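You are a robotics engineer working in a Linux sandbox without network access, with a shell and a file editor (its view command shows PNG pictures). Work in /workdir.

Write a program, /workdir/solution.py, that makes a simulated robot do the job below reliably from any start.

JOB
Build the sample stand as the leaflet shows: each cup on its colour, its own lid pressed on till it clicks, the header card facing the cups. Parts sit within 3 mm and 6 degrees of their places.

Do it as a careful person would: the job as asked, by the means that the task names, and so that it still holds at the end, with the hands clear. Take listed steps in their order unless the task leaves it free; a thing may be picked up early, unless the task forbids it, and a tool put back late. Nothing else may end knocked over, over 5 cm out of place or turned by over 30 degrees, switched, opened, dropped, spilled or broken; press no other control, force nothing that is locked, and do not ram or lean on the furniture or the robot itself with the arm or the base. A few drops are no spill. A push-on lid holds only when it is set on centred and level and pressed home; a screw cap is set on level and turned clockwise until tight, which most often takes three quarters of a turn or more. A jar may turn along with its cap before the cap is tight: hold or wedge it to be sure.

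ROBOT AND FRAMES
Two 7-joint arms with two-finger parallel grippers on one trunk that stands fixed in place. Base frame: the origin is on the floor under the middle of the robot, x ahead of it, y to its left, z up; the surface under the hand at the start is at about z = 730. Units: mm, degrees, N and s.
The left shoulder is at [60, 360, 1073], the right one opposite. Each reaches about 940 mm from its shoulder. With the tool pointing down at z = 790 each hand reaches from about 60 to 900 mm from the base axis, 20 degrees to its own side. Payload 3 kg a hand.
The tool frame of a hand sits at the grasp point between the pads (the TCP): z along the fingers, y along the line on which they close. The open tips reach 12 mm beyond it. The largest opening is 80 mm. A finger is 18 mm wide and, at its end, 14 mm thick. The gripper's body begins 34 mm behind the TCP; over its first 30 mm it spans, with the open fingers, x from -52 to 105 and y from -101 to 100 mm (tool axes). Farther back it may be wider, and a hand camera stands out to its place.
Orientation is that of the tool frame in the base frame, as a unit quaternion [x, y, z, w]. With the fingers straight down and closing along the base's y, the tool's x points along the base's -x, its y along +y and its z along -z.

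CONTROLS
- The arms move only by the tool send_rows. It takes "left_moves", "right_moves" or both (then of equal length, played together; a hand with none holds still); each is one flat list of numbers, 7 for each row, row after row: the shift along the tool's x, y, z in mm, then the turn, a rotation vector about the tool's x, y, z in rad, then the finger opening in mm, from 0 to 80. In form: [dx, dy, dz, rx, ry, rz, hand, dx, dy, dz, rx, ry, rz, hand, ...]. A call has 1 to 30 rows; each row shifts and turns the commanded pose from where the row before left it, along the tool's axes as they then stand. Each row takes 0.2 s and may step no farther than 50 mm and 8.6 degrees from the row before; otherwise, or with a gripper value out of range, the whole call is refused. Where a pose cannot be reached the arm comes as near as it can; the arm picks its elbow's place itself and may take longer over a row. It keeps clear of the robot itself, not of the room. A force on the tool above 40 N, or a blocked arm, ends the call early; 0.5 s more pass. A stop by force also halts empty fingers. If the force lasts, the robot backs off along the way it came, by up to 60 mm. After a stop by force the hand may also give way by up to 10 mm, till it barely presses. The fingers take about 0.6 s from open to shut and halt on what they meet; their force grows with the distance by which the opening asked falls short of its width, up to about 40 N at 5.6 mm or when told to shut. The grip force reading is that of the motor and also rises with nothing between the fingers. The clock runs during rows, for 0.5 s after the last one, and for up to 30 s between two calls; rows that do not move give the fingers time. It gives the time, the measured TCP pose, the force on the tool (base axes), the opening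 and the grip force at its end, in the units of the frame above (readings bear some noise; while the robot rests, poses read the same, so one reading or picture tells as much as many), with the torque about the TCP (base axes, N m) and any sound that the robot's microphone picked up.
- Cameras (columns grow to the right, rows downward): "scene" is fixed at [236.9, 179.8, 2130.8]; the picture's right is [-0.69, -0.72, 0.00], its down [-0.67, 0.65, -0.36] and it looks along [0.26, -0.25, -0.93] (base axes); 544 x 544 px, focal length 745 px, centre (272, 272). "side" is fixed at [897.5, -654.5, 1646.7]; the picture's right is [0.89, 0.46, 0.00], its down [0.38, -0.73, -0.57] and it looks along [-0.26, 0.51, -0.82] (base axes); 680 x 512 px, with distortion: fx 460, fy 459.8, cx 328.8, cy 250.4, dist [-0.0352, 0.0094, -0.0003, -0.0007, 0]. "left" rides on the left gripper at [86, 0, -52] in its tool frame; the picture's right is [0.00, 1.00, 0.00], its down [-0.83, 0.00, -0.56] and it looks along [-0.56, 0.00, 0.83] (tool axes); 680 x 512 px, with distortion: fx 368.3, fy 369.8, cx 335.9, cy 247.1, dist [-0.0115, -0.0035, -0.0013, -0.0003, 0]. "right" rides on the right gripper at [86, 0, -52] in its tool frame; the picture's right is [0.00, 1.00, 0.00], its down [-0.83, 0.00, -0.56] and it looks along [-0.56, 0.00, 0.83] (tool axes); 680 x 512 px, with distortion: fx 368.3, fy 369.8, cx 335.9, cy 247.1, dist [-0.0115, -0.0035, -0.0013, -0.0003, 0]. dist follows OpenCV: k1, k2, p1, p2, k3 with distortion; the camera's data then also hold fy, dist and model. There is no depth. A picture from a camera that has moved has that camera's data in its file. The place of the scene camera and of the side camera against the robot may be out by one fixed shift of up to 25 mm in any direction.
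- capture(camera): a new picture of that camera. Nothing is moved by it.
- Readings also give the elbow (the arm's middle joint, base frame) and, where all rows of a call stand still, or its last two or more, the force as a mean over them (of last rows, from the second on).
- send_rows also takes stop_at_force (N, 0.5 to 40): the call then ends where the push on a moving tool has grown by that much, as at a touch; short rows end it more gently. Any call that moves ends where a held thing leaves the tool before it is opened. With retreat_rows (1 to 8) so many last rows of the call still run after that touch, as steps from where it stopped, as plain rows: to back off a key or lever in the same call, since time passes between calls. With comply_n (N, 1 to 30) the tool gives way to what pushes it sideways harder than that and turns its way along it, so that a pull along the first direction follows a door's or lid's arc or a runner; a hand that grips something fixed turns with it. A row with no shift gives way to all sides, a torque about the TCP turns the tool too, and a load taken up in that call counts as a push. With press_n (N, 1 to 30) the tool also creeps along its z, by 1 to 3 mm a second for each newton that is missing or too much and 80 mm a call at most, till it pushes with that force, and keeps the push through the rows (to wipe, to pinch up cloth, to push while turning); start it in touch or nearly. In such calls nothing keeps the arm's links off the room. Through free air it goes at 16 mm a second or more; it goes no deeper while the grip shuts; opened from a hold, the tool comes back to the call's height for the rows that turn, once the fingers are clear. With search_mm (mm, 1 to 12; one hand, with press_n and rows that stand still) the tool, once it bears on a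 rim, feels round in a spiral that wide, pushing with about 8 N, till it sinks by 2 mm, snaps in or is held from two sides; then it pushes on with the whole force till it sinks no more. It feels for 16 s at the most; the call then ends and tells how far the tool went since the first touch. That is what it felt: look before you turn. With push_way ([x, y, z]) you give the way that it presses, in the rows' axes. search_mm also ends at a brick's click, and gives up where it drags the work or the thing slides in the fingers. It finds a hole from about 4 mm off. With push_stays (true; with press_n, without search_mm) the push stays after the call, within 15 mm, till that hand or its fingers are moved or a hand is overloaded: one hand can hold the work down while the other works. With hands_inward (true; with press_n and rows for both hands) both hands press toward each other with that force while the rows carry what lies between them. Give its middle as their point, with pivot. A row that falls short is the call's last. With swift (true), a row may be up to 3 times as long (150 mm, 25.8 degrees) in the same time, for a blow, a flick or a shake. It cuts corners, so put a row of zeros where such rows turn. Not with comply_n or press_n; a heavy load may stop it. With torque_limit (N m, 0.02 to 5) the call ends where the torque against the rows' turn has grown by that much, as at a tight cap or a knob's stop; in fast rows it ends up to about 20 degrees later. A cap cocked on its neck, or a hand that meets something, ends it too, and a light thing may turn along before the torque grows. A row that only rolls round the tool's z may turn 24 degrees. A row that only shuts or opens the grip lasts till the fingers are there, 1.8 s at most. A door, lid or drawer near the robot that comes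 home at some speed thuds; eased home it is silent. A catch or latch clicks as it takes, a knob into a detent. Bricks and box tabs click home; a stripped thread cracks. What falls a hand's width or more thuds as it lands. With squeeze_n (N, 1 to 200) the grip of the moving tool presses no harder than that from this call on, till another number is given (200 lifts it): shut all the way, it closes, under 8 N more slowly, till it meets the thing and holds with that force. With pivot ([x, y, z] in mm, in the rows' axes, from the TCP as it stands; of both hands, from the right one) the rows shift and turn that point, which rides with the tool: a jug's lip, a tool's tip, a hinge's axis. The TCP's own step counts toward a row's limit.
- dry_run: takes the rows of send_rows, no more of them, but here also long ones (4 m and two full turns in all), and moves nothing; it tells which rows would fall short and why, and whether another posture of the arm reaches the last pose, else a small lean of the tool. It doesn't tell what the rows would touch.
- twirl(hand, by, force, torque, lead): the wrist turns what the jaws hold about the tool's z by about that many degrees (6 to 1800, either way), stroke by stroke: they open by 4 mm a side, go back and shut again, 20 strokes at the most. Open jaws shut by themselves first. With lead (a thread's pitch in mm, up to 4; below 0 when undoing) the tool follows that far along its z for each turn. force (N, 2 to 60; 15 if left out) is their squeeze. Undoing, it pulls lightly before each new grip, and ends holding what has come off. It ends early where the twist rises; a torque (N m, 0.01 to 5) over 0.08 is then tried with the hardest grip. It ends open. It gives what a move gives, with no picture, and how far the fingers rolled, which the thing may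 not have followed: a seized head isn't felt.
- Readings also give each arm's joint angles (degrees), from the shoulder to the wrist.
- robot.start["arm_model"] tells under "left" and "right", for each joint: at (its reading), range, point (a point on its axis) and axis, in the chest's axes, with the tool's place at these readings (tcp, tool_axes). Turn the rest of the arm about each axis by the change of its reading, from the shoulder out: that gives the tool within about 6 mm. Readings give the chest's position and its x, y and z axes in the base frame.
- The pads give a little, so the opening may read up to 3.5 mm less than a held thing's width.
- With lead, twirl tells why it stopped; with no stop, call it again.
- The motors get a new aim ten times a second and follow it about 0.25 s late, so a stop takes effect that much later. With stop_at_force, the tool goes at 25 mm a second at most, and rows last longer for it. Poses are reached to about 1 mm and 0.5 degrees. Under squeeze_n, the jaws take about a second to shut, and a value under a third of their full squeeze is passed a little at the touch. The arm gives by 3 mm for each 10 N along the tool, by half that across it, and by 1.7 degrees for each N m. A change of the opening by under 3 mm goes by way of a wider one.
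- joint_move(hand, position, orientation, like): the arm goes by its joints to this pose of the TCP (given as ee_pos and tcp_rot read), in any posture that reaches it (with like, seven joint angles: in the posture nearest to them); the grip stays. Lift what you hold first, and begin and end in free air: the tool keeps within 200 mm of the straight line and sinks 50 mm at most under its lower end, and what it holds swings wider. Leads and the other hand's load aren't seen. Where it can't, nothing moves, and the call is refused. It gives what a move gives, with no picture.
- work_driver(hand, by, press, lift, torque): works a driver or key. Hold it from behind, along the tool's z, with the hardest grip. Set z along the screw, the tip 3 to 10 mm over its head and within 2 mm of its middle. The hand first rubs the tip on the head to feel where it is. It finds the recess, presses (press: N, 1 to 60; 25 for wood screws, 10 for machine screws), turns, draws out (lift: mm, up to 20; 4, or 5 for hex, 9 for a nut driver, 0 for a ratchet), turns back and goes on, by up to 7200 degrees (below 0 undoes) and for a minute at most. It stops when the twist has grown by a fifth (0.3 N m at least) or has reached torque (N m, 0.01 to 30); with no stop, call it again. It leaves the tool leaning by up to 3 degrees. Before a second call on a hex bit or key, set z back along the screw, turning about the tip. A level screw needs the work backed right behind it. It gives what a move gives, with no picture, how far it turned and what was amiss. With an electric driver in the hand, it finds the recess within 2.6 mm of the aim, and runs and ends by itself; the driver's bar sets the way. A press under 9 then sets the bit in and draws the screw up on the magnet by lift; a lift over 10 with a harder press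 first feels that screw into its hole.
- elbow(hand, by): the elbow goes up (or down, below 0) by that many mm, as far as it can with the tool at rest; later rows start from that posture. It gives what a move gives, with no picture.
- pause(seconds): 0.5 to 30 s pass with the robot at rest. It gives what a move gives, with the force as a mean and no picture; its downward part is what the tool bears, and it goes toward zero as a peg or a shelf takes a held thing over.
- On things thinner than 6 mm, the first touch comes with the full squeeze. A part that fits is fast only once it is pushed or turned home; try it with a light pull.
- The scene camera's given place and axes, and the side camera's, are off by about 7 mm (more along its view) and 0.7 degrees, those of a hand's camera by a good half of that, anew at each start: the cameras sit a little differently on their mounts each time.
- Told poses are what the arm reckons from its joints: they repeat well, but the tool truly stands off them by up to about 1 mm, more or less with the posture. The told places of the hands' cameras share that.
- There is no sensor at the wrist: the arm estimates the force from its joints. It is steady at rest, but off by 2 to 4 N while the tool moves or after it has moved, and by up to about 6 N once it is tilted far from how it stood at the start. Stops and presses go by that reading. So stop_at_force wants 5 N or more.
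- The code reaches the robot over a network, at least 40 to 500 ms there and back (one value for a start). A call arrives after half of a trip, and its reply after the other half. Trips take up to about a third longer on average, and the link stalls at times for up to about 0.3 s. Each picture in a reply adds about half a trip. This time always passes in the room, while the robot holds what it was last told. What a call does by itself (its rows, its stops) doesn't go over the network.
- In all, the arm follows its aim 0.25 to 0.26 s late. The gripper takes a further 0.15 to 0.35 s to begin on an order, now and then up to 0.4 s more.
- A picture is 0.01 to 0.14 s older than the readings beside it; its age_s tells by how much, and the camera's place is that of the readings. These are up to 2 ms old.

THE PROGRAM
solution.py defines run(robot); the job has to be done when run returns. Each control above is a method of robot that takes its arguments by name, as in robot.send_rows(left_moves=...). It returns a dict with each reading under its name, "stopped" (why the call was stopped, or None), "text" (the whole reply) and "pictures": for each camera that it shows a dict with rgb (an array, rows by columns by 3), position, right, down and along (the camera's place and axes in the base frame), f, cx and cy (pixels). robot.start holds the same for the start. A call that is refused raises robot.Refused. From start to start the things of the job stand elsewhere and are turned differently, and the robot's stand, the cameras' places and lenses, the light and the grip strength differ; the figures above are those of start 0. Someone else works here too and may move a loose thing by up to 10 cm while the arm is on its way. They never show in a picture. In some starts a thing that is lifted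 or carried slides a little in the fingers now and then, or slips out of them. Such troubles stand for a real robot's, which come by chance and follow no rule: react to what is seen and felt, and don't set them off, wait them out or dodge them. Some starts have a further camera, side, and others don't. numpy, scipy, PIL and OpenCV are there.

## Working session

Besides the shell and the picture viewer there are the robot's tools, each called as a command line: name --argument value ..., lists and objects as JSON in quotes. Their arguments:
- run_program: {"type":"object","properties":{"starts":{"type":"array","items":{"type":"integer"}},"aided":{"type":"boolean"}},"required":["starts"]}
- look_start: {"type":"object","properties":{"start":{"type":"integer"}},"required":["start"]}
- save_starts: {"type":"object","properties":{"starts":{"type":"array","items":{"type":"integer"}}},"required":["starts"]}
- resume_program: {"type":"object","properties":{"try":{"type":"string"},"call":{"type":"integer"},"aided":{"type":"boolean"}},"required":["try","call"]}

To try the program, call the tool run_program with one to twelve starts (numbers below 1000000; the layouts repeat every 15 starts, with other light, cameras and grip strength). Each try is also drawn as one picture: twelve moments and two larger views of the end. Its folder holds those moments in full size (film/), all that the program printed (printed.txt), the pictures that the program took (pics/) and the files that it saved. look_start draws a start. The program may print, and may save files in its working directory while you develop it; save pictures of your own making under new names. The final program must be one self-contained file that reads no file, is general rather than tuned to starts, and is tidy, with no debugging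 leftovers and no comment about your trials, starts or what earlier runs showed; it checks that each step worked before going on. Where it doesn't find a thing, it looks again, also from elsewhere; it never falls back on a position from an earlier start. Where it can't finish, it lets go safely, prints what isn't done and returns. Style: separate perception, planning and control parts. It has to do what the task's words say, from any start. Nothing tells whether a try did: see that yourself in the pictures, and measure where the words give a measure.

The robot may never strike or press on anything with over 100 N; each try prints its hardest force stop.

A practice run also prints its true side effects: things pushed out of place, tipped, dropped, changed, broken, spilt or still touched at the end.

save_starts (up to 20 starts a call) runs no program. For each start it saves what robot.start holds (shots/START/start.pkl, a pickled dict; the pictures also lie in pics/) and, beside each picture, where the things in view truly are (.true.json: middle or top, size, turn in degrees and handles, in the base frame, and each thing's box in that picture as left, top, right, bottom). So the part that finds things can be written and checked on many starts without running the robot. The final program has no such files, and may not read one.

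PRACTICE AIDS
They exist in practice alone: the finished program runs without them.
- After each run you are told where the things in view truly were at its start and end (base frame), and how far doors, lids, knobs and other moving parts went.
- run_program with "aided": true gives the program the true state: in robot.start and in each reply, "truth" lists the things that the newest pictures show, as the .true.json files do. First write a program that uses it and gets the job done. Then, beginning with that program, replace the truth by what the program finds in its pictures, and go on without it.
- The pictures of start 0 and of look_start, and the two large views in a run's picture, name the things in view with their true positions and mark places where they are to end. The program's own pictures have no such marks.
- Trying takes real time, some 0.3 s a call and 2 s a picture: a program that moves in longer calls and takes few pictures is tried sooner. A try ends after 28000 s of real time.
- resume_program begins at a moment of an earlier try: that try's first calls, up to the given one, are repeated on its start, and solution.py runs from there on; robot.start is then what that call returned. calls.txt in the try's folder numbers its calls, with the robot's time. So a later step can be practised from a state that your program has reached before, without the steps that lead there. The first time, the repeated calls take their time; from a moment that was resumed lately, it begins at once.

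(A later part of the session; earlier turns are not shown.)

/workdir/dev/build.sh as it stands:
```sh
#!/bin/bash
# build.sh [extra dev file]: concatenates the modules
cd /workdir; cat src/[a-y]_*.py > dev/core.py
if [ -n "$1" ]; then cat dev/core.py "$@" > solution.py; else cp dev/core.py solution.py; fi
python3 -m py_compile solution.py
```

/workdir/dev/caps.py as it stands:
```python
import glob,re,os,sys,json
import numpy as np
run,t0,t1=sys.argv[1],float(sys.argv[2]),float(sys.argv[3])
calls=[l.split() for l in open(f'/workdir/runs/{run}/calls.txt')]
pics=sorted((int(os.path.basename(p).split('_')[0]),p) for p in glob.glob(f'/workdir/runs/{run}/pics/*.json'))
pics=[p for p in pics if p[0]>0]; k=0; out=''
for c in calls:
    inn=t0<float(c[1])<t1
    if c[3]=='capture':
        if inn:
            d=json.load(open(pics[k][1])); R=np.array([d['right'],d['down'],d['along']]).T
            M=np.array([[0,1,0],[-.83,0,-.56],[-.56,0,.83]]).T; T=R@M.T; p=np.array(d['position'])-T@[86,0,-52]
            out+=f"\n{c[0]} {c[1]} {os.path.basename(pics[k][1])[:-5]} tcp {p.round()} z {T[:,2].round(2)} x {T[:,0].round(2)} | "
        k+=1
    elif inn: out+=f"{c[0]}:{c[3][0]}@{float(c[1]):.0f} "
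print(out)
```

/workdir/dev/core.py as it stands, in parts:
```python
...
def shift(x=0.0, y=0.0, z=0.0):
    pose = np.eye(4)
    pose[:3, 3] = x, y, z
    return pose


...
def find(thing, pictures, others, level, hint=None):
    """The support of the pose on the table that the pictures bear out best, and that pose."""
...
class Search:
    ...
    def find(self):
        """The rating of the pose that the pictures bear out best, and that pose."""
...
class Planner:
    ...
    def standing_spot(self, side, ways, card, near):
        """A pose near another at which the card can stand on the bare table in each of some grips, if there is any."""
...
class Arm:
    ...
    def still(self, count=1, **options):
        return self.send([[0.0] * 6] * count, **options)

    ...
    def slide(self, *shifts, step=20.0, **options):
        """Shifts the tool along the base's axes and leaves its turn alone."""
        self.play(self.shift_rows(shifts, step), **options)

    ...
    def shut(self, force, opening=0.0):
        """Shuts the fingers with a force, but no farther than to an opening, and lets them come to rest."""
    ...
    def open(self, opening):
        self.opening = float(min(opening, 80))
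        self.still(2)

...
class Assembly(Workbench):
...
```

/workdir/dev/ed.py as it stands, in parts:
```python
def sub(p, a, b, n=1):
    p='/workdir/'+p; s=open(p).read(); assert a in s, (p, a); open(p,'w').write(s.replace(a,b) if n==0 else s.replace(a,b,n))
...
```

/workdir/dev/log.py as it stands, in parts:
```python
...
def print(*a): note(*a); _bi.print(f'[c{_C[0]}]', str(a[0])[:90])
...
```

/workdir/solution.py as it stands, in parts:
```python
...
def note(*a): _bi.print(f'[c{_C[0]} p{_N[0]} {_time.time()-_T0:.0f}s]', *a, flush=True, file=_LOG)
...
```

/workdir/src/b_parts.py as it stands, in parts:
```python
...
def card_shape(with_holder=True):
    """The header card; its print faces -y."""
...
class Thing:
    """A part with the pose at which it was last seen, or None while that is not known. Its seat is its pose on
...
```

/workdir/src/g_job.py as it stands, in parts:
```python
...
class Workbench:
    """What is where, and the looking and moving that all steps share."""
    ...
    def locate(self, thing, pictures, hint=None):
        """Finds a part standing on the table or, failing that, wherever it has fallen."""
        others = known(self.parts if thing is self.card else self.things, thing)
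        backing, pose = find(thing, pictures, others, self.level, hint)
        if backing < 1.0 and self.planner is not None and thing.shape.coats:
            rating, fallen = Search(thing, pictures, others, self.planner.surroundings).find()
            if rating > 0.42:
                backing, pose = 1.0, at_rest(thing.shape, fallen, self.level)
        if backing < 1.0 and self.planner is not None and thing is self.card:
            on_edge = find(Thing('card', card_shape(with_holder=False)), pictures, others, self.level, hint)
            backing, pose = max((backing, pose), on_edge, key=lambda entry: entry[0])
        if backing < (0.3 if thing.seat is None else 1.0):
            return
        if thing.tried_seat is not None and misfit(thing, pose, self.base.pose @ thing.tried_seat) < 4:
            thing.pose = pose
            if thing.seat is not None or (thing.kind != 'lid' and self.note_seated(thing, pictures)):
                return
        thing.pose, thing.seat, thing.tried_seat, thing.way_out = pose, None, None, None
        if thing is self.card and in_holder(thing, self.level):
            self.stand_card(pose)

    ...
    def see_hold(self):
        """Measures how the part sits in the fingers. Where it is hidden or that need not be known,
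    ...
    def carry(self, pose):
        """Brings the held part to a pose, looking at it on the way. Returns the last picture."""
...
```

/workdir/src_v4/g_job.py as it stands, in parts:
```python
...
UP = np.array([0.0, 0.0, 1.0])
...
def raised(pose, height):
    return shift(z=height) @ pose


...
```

```bash
cd /workdir; ls runs/058_start57 runs/058_start46; for r in 57 46; do grep -n -A14 "LOSE" runs/058_start$r/log.txt | cut -c1-220 | head -48; done; python3 dev/caps.py 058_start57 100 160 | cut -c1-170; python3 dev/caps.py 058_start46 100 160 | cut -c1-170
```

```text
runs/058_start46:
calls.txt
f156_see_card.pkl
f15_see_card.pkl
f16_hand_card.pkl
f17_hand_card.pkl
f18_hand_card.pkl
f47_see_card.pkl
film
film.png
log.txt
p1.pkl
p10.pkl
p100.pkl
p101.pkl
p102.pkl
p103.pkl
p104.pkl
p105.pkl
p106.pkl
p107.pkl
p108.pkl
p109.pkl
p11.pkl
p110.pkl
p111.pkl
p112.pkl
p113.pkl
p114.pkl
p115.pkl
p116.pkl
p117.pkl
p118.pkl
p119.pkl
p12.pkl
p120.pkl
p121.pkl
p122.pkl
p123.pkl
p124.pkl
p125.pkl
p126.pkl
p127.pkl
p128.pkl
p129.pkl
p13.pkl
p130.pkl
p131.pkl
p132.pkl
p133.pkl
p134.pkl
p135.pkl
p136.pkl
p137.pkl
p138.pkl
p139.pkl
p14.pkl
p140.pkl
p141.pkl
p142.pkl
p143.pkl
p144.pkl
p145.pkl
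p146.pkl
p147.pkl
p148.pkl
p149.pkl
p15.pkl
p150.pkl
p151.pkl
p152.pkl
p153.pkl
p154.pkl
p155.pkl
p156.pkl
p16.pkl
p17.pkl
p18.pkl
p19.pkl
p2.pkl
p20.pkl
p21.pkl
p22.pkl
p23.pkl
p24.pkl
p25.pkl
p26.pkl
p27.pkl
p28.pkl
p29.pkl
p3.pkl
p30.pkl
p31.pkl
p32.pkl
p33.pkl
p34.pkl
p35.pkl
p36.pkl
p37.pkl
p38.pkl
p39.pkl
p4.pkl
p40.pkl
p41.pkl
p42.pkl
p43.pkl
p44.pkl
p45.pkl
p46.pkl
p47.pkl
p48.pkl
p49.pkl
p5.pkl
p50.pkl
p51.pkl
p52.pkl
p53.pkl
p54.pkl
p55.pkl
p56.pkl
p57.pkl
p58.pkl
p59.pkl
p6.pkl
p60.pkl
p61.pkl
p62.pkl
p63.pkl
p64.pkl
p65.pkl
p66.pkl
p67.pkl
p68.pkl
p69.pkl
p7.pkl
p70.pkl
p71.pkl
p72.pkl
p73.pkl
p74.pkl
p75.pkl
p76.pkl
p77.pkl
p78.pkl
p79.pkl
p8.pkl
p80.pkl
p81.pkl
p82.pkl
p83.pkl
p84.pkl
p85.pkl
p86.pkl
p87.pkl
p88.pkl
p89.pkl
p9.pkl
p90.pkl
p91.pkl
p92.pkl
p93.pkl
p94.pkl
p95.pkl
p96.pkl
p97.pkl
p98.pkl
p99.pkl
pics
printed.txt
solution.py
state_181.pkl
state_281.pkl
state_372.pkl
state_467.pkl
state_50.pkl
state_561.pkl

runs/058_start57:
calls.txt
f15_see_card.pkl
f16_hand_card.pkl
f17_hand_card.pkl
film
film.png
log.txt
p1.pkl
p10.pkl
p100.pkl
p101.pkl
p102.pkl
p103.pkl
p104.pkl
p105.pkl
p106.pkl
p107.pkl
p108.pkl
p109.pkl
p11.pkl
p110.pkl
p111.pkl
p112.pkl
p113.pkl
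p114.pkl
p115.pkl
p116.pkl
p117.pkl
p118.pkl
p119.pkl
p12.pkl
p120.pkl
p121.pkl
p122.pkl
p123.pkl
p124.pkl
p125.pkl
p126.pkl
p127.pkl
p128.pkl
p129.pkl
p13.pkl
p14.pkl
p15.pkl
p16.pkl
p17.pkl
p18.pkl
p19.pkl
p2.pkl
p20.pkl
p21.pkl
p22.pkl
p23.pkl
p24.pkl
p25.pkl
p26.pkl
p27.pkl
p28.pkl
p29.pkl
p3.pkl
p30.pkl
p31.pkl
p32.pkl
p33.pkl
p34.pkl
p35.pkl
p36.pkl
p37.pkl
p38.pkl
p39.pkl
p4.pkl
p40.pkl
p41.pkl
p42.pkl
p43.pkl
p44.pkl
p45.pkl
p46.pkl
p47.pkl
p48.pkl
p49.pkl
p5.pkl
p50.pkl
p51.pkl
p52.pkl
p53.pkl
p54.pkl
p55.pkl
p56.pkl
p57.pkl
p58.pkl
p59.pkl
p6.pkl
p60.pkl
p61.pkl
p62.pkl
p63.pkl
p64.pkl
p65.pkl
p66.pkl
p67.pkl
p68.pkl
p69.pkl
p7.pkl
p70.pkl
p71.pkl
p72.pkl
p73.pkl
p74.pkl
p75.pkl
p76.pkl
p77.pkl
p78.pkl
p79.pkl
p8.pkl
p80.pkl
p81.pkl
p82.pkl
p83.pkl
p84.pkl
p85.pkl
p86.pkl
p87.pkl
p88.pkl
p89.pkl
p9.pkl
p90.pkl
p91.pkl
p92.pkl
p93.pkl
p94.pkl
p95.pkl
p96.pkl
p97.pkl
p98.pkl
p99.pkl
pics
printed.txt
solution.py
state_180.pkl
state_282.pkl
state_378.pkl
state_478.pkl
state_50.pkl
31:[c63 p16 146s] LOSE 2 4 [42. 42. 42. 40. 21. 23. 32. 31. 41. 41. 41. 41. 41. 39. 36. 32. 31. 30. 27. 25. 22.]
32-[c69 p16 153s]   shut 4.0 36.9
33-[c71 p17 157s]   hand card agree 0.79/224 moved [-5.36 -0.23  6.47 -0.77 28.57  0.05]
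34-[c71 p17 157s]     width 4.0
35-[c71 p17 157s] Trouble: the card has slid in the fingers.
36-[c72 p17 160s]   still held True
37-[c72 p17 160s]   BACK OUT card
38:[c72 p17 160s] LOSE 1 2 [21. 21. 21. 21. 21. 21. 21. 21. 21. 21. 23. 26. 27. 25. 24. 23. 40.]
39-[c79 p17 167s]   shut 0.2 0.1
40-[c79 p17 167s] Trouble: practice.
41-[c80 p17 168s]   still held False
42-[c81 p17 169s]   still held False
43-[c82 p17 170s]   still held False
44-[c83 p17 170s]   still held False
45-[c145 p35 243s]   find stand 3.73 (array([493. , -10.3, 729.7]), np.float64(69.6))
46-[c145 p35 247s]   find shelf 2.44 (array([695.5, -43.4, 729.7]), np.float64(-92.2))
47-[c145 p35 252s]   find card 0.06 (array([804.9, 123.2, 735.8]), np.float64(-92.4))
48-[c145 p35 259s]   find card 0.05 (array([966.4, 123.3, 729.7]), np.float64(18.1))
49-[c145 p35 260s]   find yellow cup 3.49 (array([369. , 328.8, 729.7]), np.float64(0.1))
50-[c145 p35 262s]   find green cup 1.97 (array([561.5, 256.2, 729.7]), np.float64(-0.8))
51-[c145 p35 263s]   find red cup 2.66 (array([815.1, 344.2, 729.7]), np.float64(0.3))
52-[c145 p35 264s]   find blue cup 1.33 (array([558.4, 352.2, 729.7]), np.float64(-1.5))
31:[c61 p16 144s] LOSE 2 6 [41. 41. 41. 41. 29. 29. 29. 29. 29. 29. 29. 29. 42. 42. 42. 37.]
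32-[c67 p16 154s]   shut 4.4 26.2
33-[c69 p17 159s]   hand card agree 0.61/381 moved [ 0.43  0.38 -2.49  0.09 -0.31  0.15]
34-[c69 p17 159s]     width 4.4
35:[c69 p17 159s] LOSE 1 5 [29. 29. 29. 29. 29. 29. 42. 42. 42. 37.]
36-[c76 p17 170s]   shut 0.0 20.1
37-[c78 p18 174s]   hand card agree 0.50/379 moved [ 0.1   0.07 -0.49  0.37 -0.29 -0.1 ]
38-[c78 p18 174s]     width 0.0
39-[c78 p18 174s] Trouble: the card is not in the fingers as it was taken.
40-[c79 p18 176s]   still held False
41-[c80 p18 176s]   still held False
42-[c81 p18 177s]   still held False
43-[c82 p18 178s]   still held False
44-[c147 p36 257s]   find stand 2.64 (array([589.1,  65.7, 729.5]), np.float64(-89.9))
45-[c147 p36 263s]   find shelf 0.29 (array([685.6, 112.9, 729.5]), np.float64(-91.0))
46-[c147 p36 273s]   SEARCH shelf 0.06 (array([630.9, 498.3, 830.4]), np.float64(30.9))
47-[c147 p36 280s]   find card 0.0 None
48-[c147 p36 286s]   find card 0.33 (array([844.2, 506.2, 729.5]), np.float64(0.1))
49-[c147 p36 286s]   misfit card 604.51 [-440.06  221.91  -10.     -1.19   -1.19   89.94]
51:d@103 52:d@103 53:s@111 54:s@113 
55 113.0 067_right tcp [ 912. -245.  896.] z [ 0.43  0.16 -0.89] x [-0.35  0.94 -0.01] | 56:s@114 57:s@115 58:s@119 59:s@122 60:s@123 61:p@125 62:s@126 
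63 126.3 077_right tcp [ 875. -259.  856.] z [ 0.29  0.1  -0.95] x [-0.35  0.94 -0.01] | 64:d@127 65:s@129 66:s@130 67:s@131 68:s@133 69:p@135 70:s@136 
71 136.3 086_right tcp [ 815. -240.  844.] z [ 0.29  0.1  -0.95] x [-0.35  0.94 -0.01] | 72:s@139 73:d@140 74:s@141 75:s@142 76:s@144 77:s@145 78:s@146 79:p@148 80:s@149 
51:d@104 52:d@104 53:s@108 
54 108.0 065_right tcp [ 778. -165.  895.] z [ 0.01 -0.   -1.  ] x [ 0.43 -0.91  0.  ] | 55:s@109 56:s@110 57:s@114 58:s@115 59:p@116 60:s@118 
61 118.0 074_right tcp [ 776. -165.  854.] z [-0.  0. -1.] x [ 0.42 -0.91 -0.  ] | 62:d@118 63:s@121 64:s@122 65:s@124 66:s@125 67:p@126 68:s@128 
69 127.9 083_right tcp [688. -64. 853.] z [ 0.    0.01 -1.  ] x [ 0.   -1.   -0.01] | 70:d@130 71:s@132 72:s@133 73:s@135 74:s@136 75:s@137 76:p@139 77:s@140 
78 140.3 094_right tcp [672.  16. 881.] z [ 0.    0.01 -1.  ] x [ 0.   -1.   -0.01] | 79:s@144 80:s@145 81:s@146 82:s@148 83:s@149 84:s@150 85:d@150 86:s@155 87:d@156 
```

```bash
cd /workdir; cd dev; python3 - <<'EOF'
from ed import *
sub('src/g_job.py', '''            on_edge = find(Thing('card', card_shape(with_holder=False)), pictures, others, self.level, hint)
            backing, pose = max((backing, pose), on_edge, key=lambda entry: entry[0])
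''', '''            rating, on_edge = find(Thing('card', card_shape(with_holder=False)), pictures, others, self.level, hint)
            if rating > max(backing, 0.6):
                backing, pose = rating, on_edge
''')
EOF
cd ..; cat > dev/lose.py <<'EOF'

Assembly.steps = lambda self: [(self.fit_card, self.card)]
_plug0 = Assembly.plug
_LOSE = [1]
def _plug(self, *a):
    if _LOSE:
        _LOSE.pop()
        hold = self.hold
        spot = self.planner.standing_spot(hold.arm.side, (hold.grip,), self.card, hold.pose @ shift(0, 60))
        self.carry(raised(spot, 22))
        print('LOSE', spot[:3, 3])
        hold.arm.open(8); hold.arm.still(3); hold.arm.slide(25 * UP); hold.arm.shut(30)
        self.see_hold()
    return _plug0(self, *a)
Assembly.plug = _plug
_stock0, _N = Workbench.take_stock, []
def _stock(self):
    _N.append(1)
    if len(_N) > 2: raise RuntimeError('enough')
    return _stock0(self)
Workbench.take_stock = _stock
EOF
dev/build.sh dev/log.py dev/lose.py; rm -f runs/058_*/p*.pkl
```

```text
(no output)
```

run_program --starts '[57,46]'

```text
start 57: the program ran to its end; ended at 312 s after 169 calls; force stops 0; side effects: none; picture: runs/059_start57/film.png
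truly, at the start (base frame, mm): sample stand base middle [493.0, -10.0, 741.0], turned 70.0 degrees; holed shelf middle [696.0, -43.0, 734.0], turned -92.0 degrees; wooden upright middle [794.0, 109.0, 758.0], turned 166.0 degrees; dark cross peg middle [784.0, 38.0, 734.0], turned -110.0 degrees; wooden upright middle [669.0, 244.0, 758.0], turned 21.0 degrees; dark cross peg middle [775.0, -195.0, 734.0], turned -27.0 degrees; header card middle [912.0, -245.0, 793.0], turned -69.0 degrees; yellow sample cup middle [369.0, 329.0, 751.0], turned -116.0 degrees; green sample cup middle [561.0, 257.0, 753.0], turned 56.0 degrees; red sample cup middle [815.0, 344.0, 755.0], turned -175.0 degrees; blue sample cup middle [558.0, 353.0, 758.0], turned -4.0 degrees; black sample cup middle [645.0, 404.0, 762.0], turned 171.0 degrees; yellow cup lid middle [456.0, -288.0, 737.0], turned -83.0 degrees; green cup lid middle [678.0, -384.0, 737.0], turned 131.0 degrees; red cup lid middle [683.0, -299.0, 737.0], turned 98.0 degrees; blue cup lid middle [796.0, -313.0, 737.0], turned -114.0 degrees
truly, at the end (base frame, mm): sample stand base middle [493.0, -10.0, 741.0], turned 70.0 degrees; holed shelf middle [696.0, -43.0, 734.0], turned -92.0 degrees; wooden upright middle [794.0, 109.0, 758.0], turned 166.0 degrees; dark cross peg middle [784.0, 38.0, 734.0], turned -110.0 degrees; wooden upright middle [669.0, 244.0, 758.0], turned 21.0 degrees; dark cross peg middle [775.0, -195.0, 734.0], turned -27.0 degrees; header card middle [461.0, 2.0, 797.0], turned 70.0 degrees; yellow sample cup middle [369.0, 329.0, 751.0], turned -116.0 degrees; green sample cup middle [561.0, 257.0, 753.0], turned 56.0 degrees; red sample cup middle [815.0, 344.0, 755.0], turned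 -175.0 degrees; blue sample cup middle [558.0, 353.0, 758.0], turned -4.0 degrees; black sample cup middle [645.0, 404.0, 762.0], turned 171.0 degrees; yellow cup lid middle [456.0, -288.0, 737.0], turned -83.0 degrees; green cup lid middle [678.0, -384.0, 737.0], turned 131.0 degrees; red cup lid middle [683.0, -299.0, 737.0], turned 98.0 degrees; blue cup lid middle [796.0, -313.0, 737.0], turned -114.0 degrees
[c66] LOSE
[c72] Trouble: the card is not in the fingers as it was taken.
[c169] Not in place: shelf, yellow cup, green cup, red cup, blue cup, black cup, upright, upright

start 46: the program ran to its end; ended at 300 s after 172 calls; force stops 0; side effects: none; picture: runs/059_start46/film.png
truly, at the start (base frame, mm): sample stand base middle [589.0, 65.0, 741.0], turned -90.0 degrees; holed shelf middle [686.0, 112.0, 734.0], turned -91.0 degrees; wooden upright middle [752.0, 365.0, 758.0], turned 84.0 degrees; dark cross peg middle [509.0, 130.0, 734.0], turned -22.0 degrees; wooden upright middle [762.0, 246.0, 758.0], turned -129.0 degrees; dark cross peg middle [699.0, -128.0, 734.0], turned -42.0 degrees; header card middle [777.0, -165.0, 793.0], turned -65.0 degrees; yellow sample cup middle [609.0, 384.0, 751.0], turned 52.0 degrees; green sample cup middle [469.0, 312.0, 753.0], turned -171.0 degrees; red sample cup middle [853.0, 389.0, 755.0], turned -37.0 degrees; blue sample cup middle [633.0, 499.0, 758.0], turned -6.0 degrees; black sample cup middle [354.0, 184.0, 762.0], turned -29.0 degrees; yellow cup lid middle [457.0, 40.0, 737.0], turned 128.0 degrees; green cup lid middle [885.0, -328.0, 737.0], turned 149.0 degrees; red cup lid middle [481.0, -199.0, 737.0], turned -158.0 degrees; blue cup lid middle [501.0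, -339.0, 737.0], turned 143.0 degrees
truly, at the end (base frame, mm): sample stand base middle [589.0, 65.0, 741.0], turned -90.0 degrees; holed shelf middle [686.0, 112.0, 734.0], turned -91.0 degrees; wooden upright middle [752.0, 365.0, 758.0], turned 84.0 degrees; dark cross peg middle [509.0, 130.0, 734.0], turned -22.0 degrees; wooden upright middle [762.0, 246.0, 758.0], turned -129.0 degrees; dark cross peg middle [699.0, -128.0, 734.0], turned -42.0 degrees; header card middle [621.0, 65.0, 798.0], turned -90.0 degrees; yellow sample cup middle [609.0, 384.0, 751.0], turned 52.0 degrees; green sample cup middle [469.0, 312.0, 753.0], turned -171.0 degrees; red sample cup middle [853.0, 389.0, 755.0], turned -37.0 degrees; blue sample cup middle [633.0, 499.0, 758.0], turned -6.0 degrees; black sample cup middle [354.0, 184.0, 762.0], turned -29.0 degrees; yellow cup lid middle [457.0, 40.0, 737.0], turned 128.0 degrees; green cup lid middle [885.0, -328.0, 737.0], turned 149.0 degrees; red cup lid middle [481.0, -199.0, 737.0], turned -158.0 degrees; blue cup lid middle [501.0, -339.0, 737.0], turned 143.0 degrees
[c64] LOSE
[c70] Trouble: the card is not in the fingers as it was taken.
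[c168] Trouble: the card has not stayed in its place.
[c168] Stopped: RuntimeError('enough').
[c172] Not in place: shelf, card, yellow cup, green cup, red cup, blue cup, black cup, upright, u
```

```bash
cd /workdir; tail -12 runs/059_start46/log.txt | cut -c1-170; rm -f runs/059_*/p*.pkl; dev/build.sh; awk 'length>120' solution.py | wc -l; grep -c "_wrap\|note(" solution.py; cp solution.py dev/clean_060.py; cp -r src src_v9; df -h /workdir | tail -1
```

```text
[c166 p43 354s]   see card agree 0.92/475 moved [-0.22 -0.56 -0.24  1.69  0.42  0.05]
[c166 p43 354s]   see card agree 0.90/467 moved [-1.15 -0.08 -0.13  1.86  0.41 -0.04]
[c166 p43 354s]   misfit card 4.44 [-1.   -0.02 -1.75  1.86  0.28 -0.05]
[c168 p44 357s]   see card agree 0.82/1036 moved [ 0.5  -0.21  1.51  1.83  0.13  0.14]
[c168 p44 358s]   see card agree 0.92/1024 moved [-0.33  0.23  0.31  2.02 -0.12 -0.05]
[c168 p44 358s]   misfit card 3.96 [-0.33  0.23  0.31  2.02 -0.12 -0.05]
[c168 p44 358s] Trouble: the card has not stayed in its place.
[c168 p44 358s] Stopped: RuntimeError('enough').
[c168 p44 358s]   still held False
[c168 p44 358s]   still held False
[c168 p44 358s]   still held False
[c172 p44 363s] Not in place: shelf, card, yellow cup, green cup, red cup, blue cup, black cup, upright, upright, yellow lid, green lid, red lid, blue lid, black lid, peg
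0
0
/dev/vda        252G   12G   70G  14% /
```

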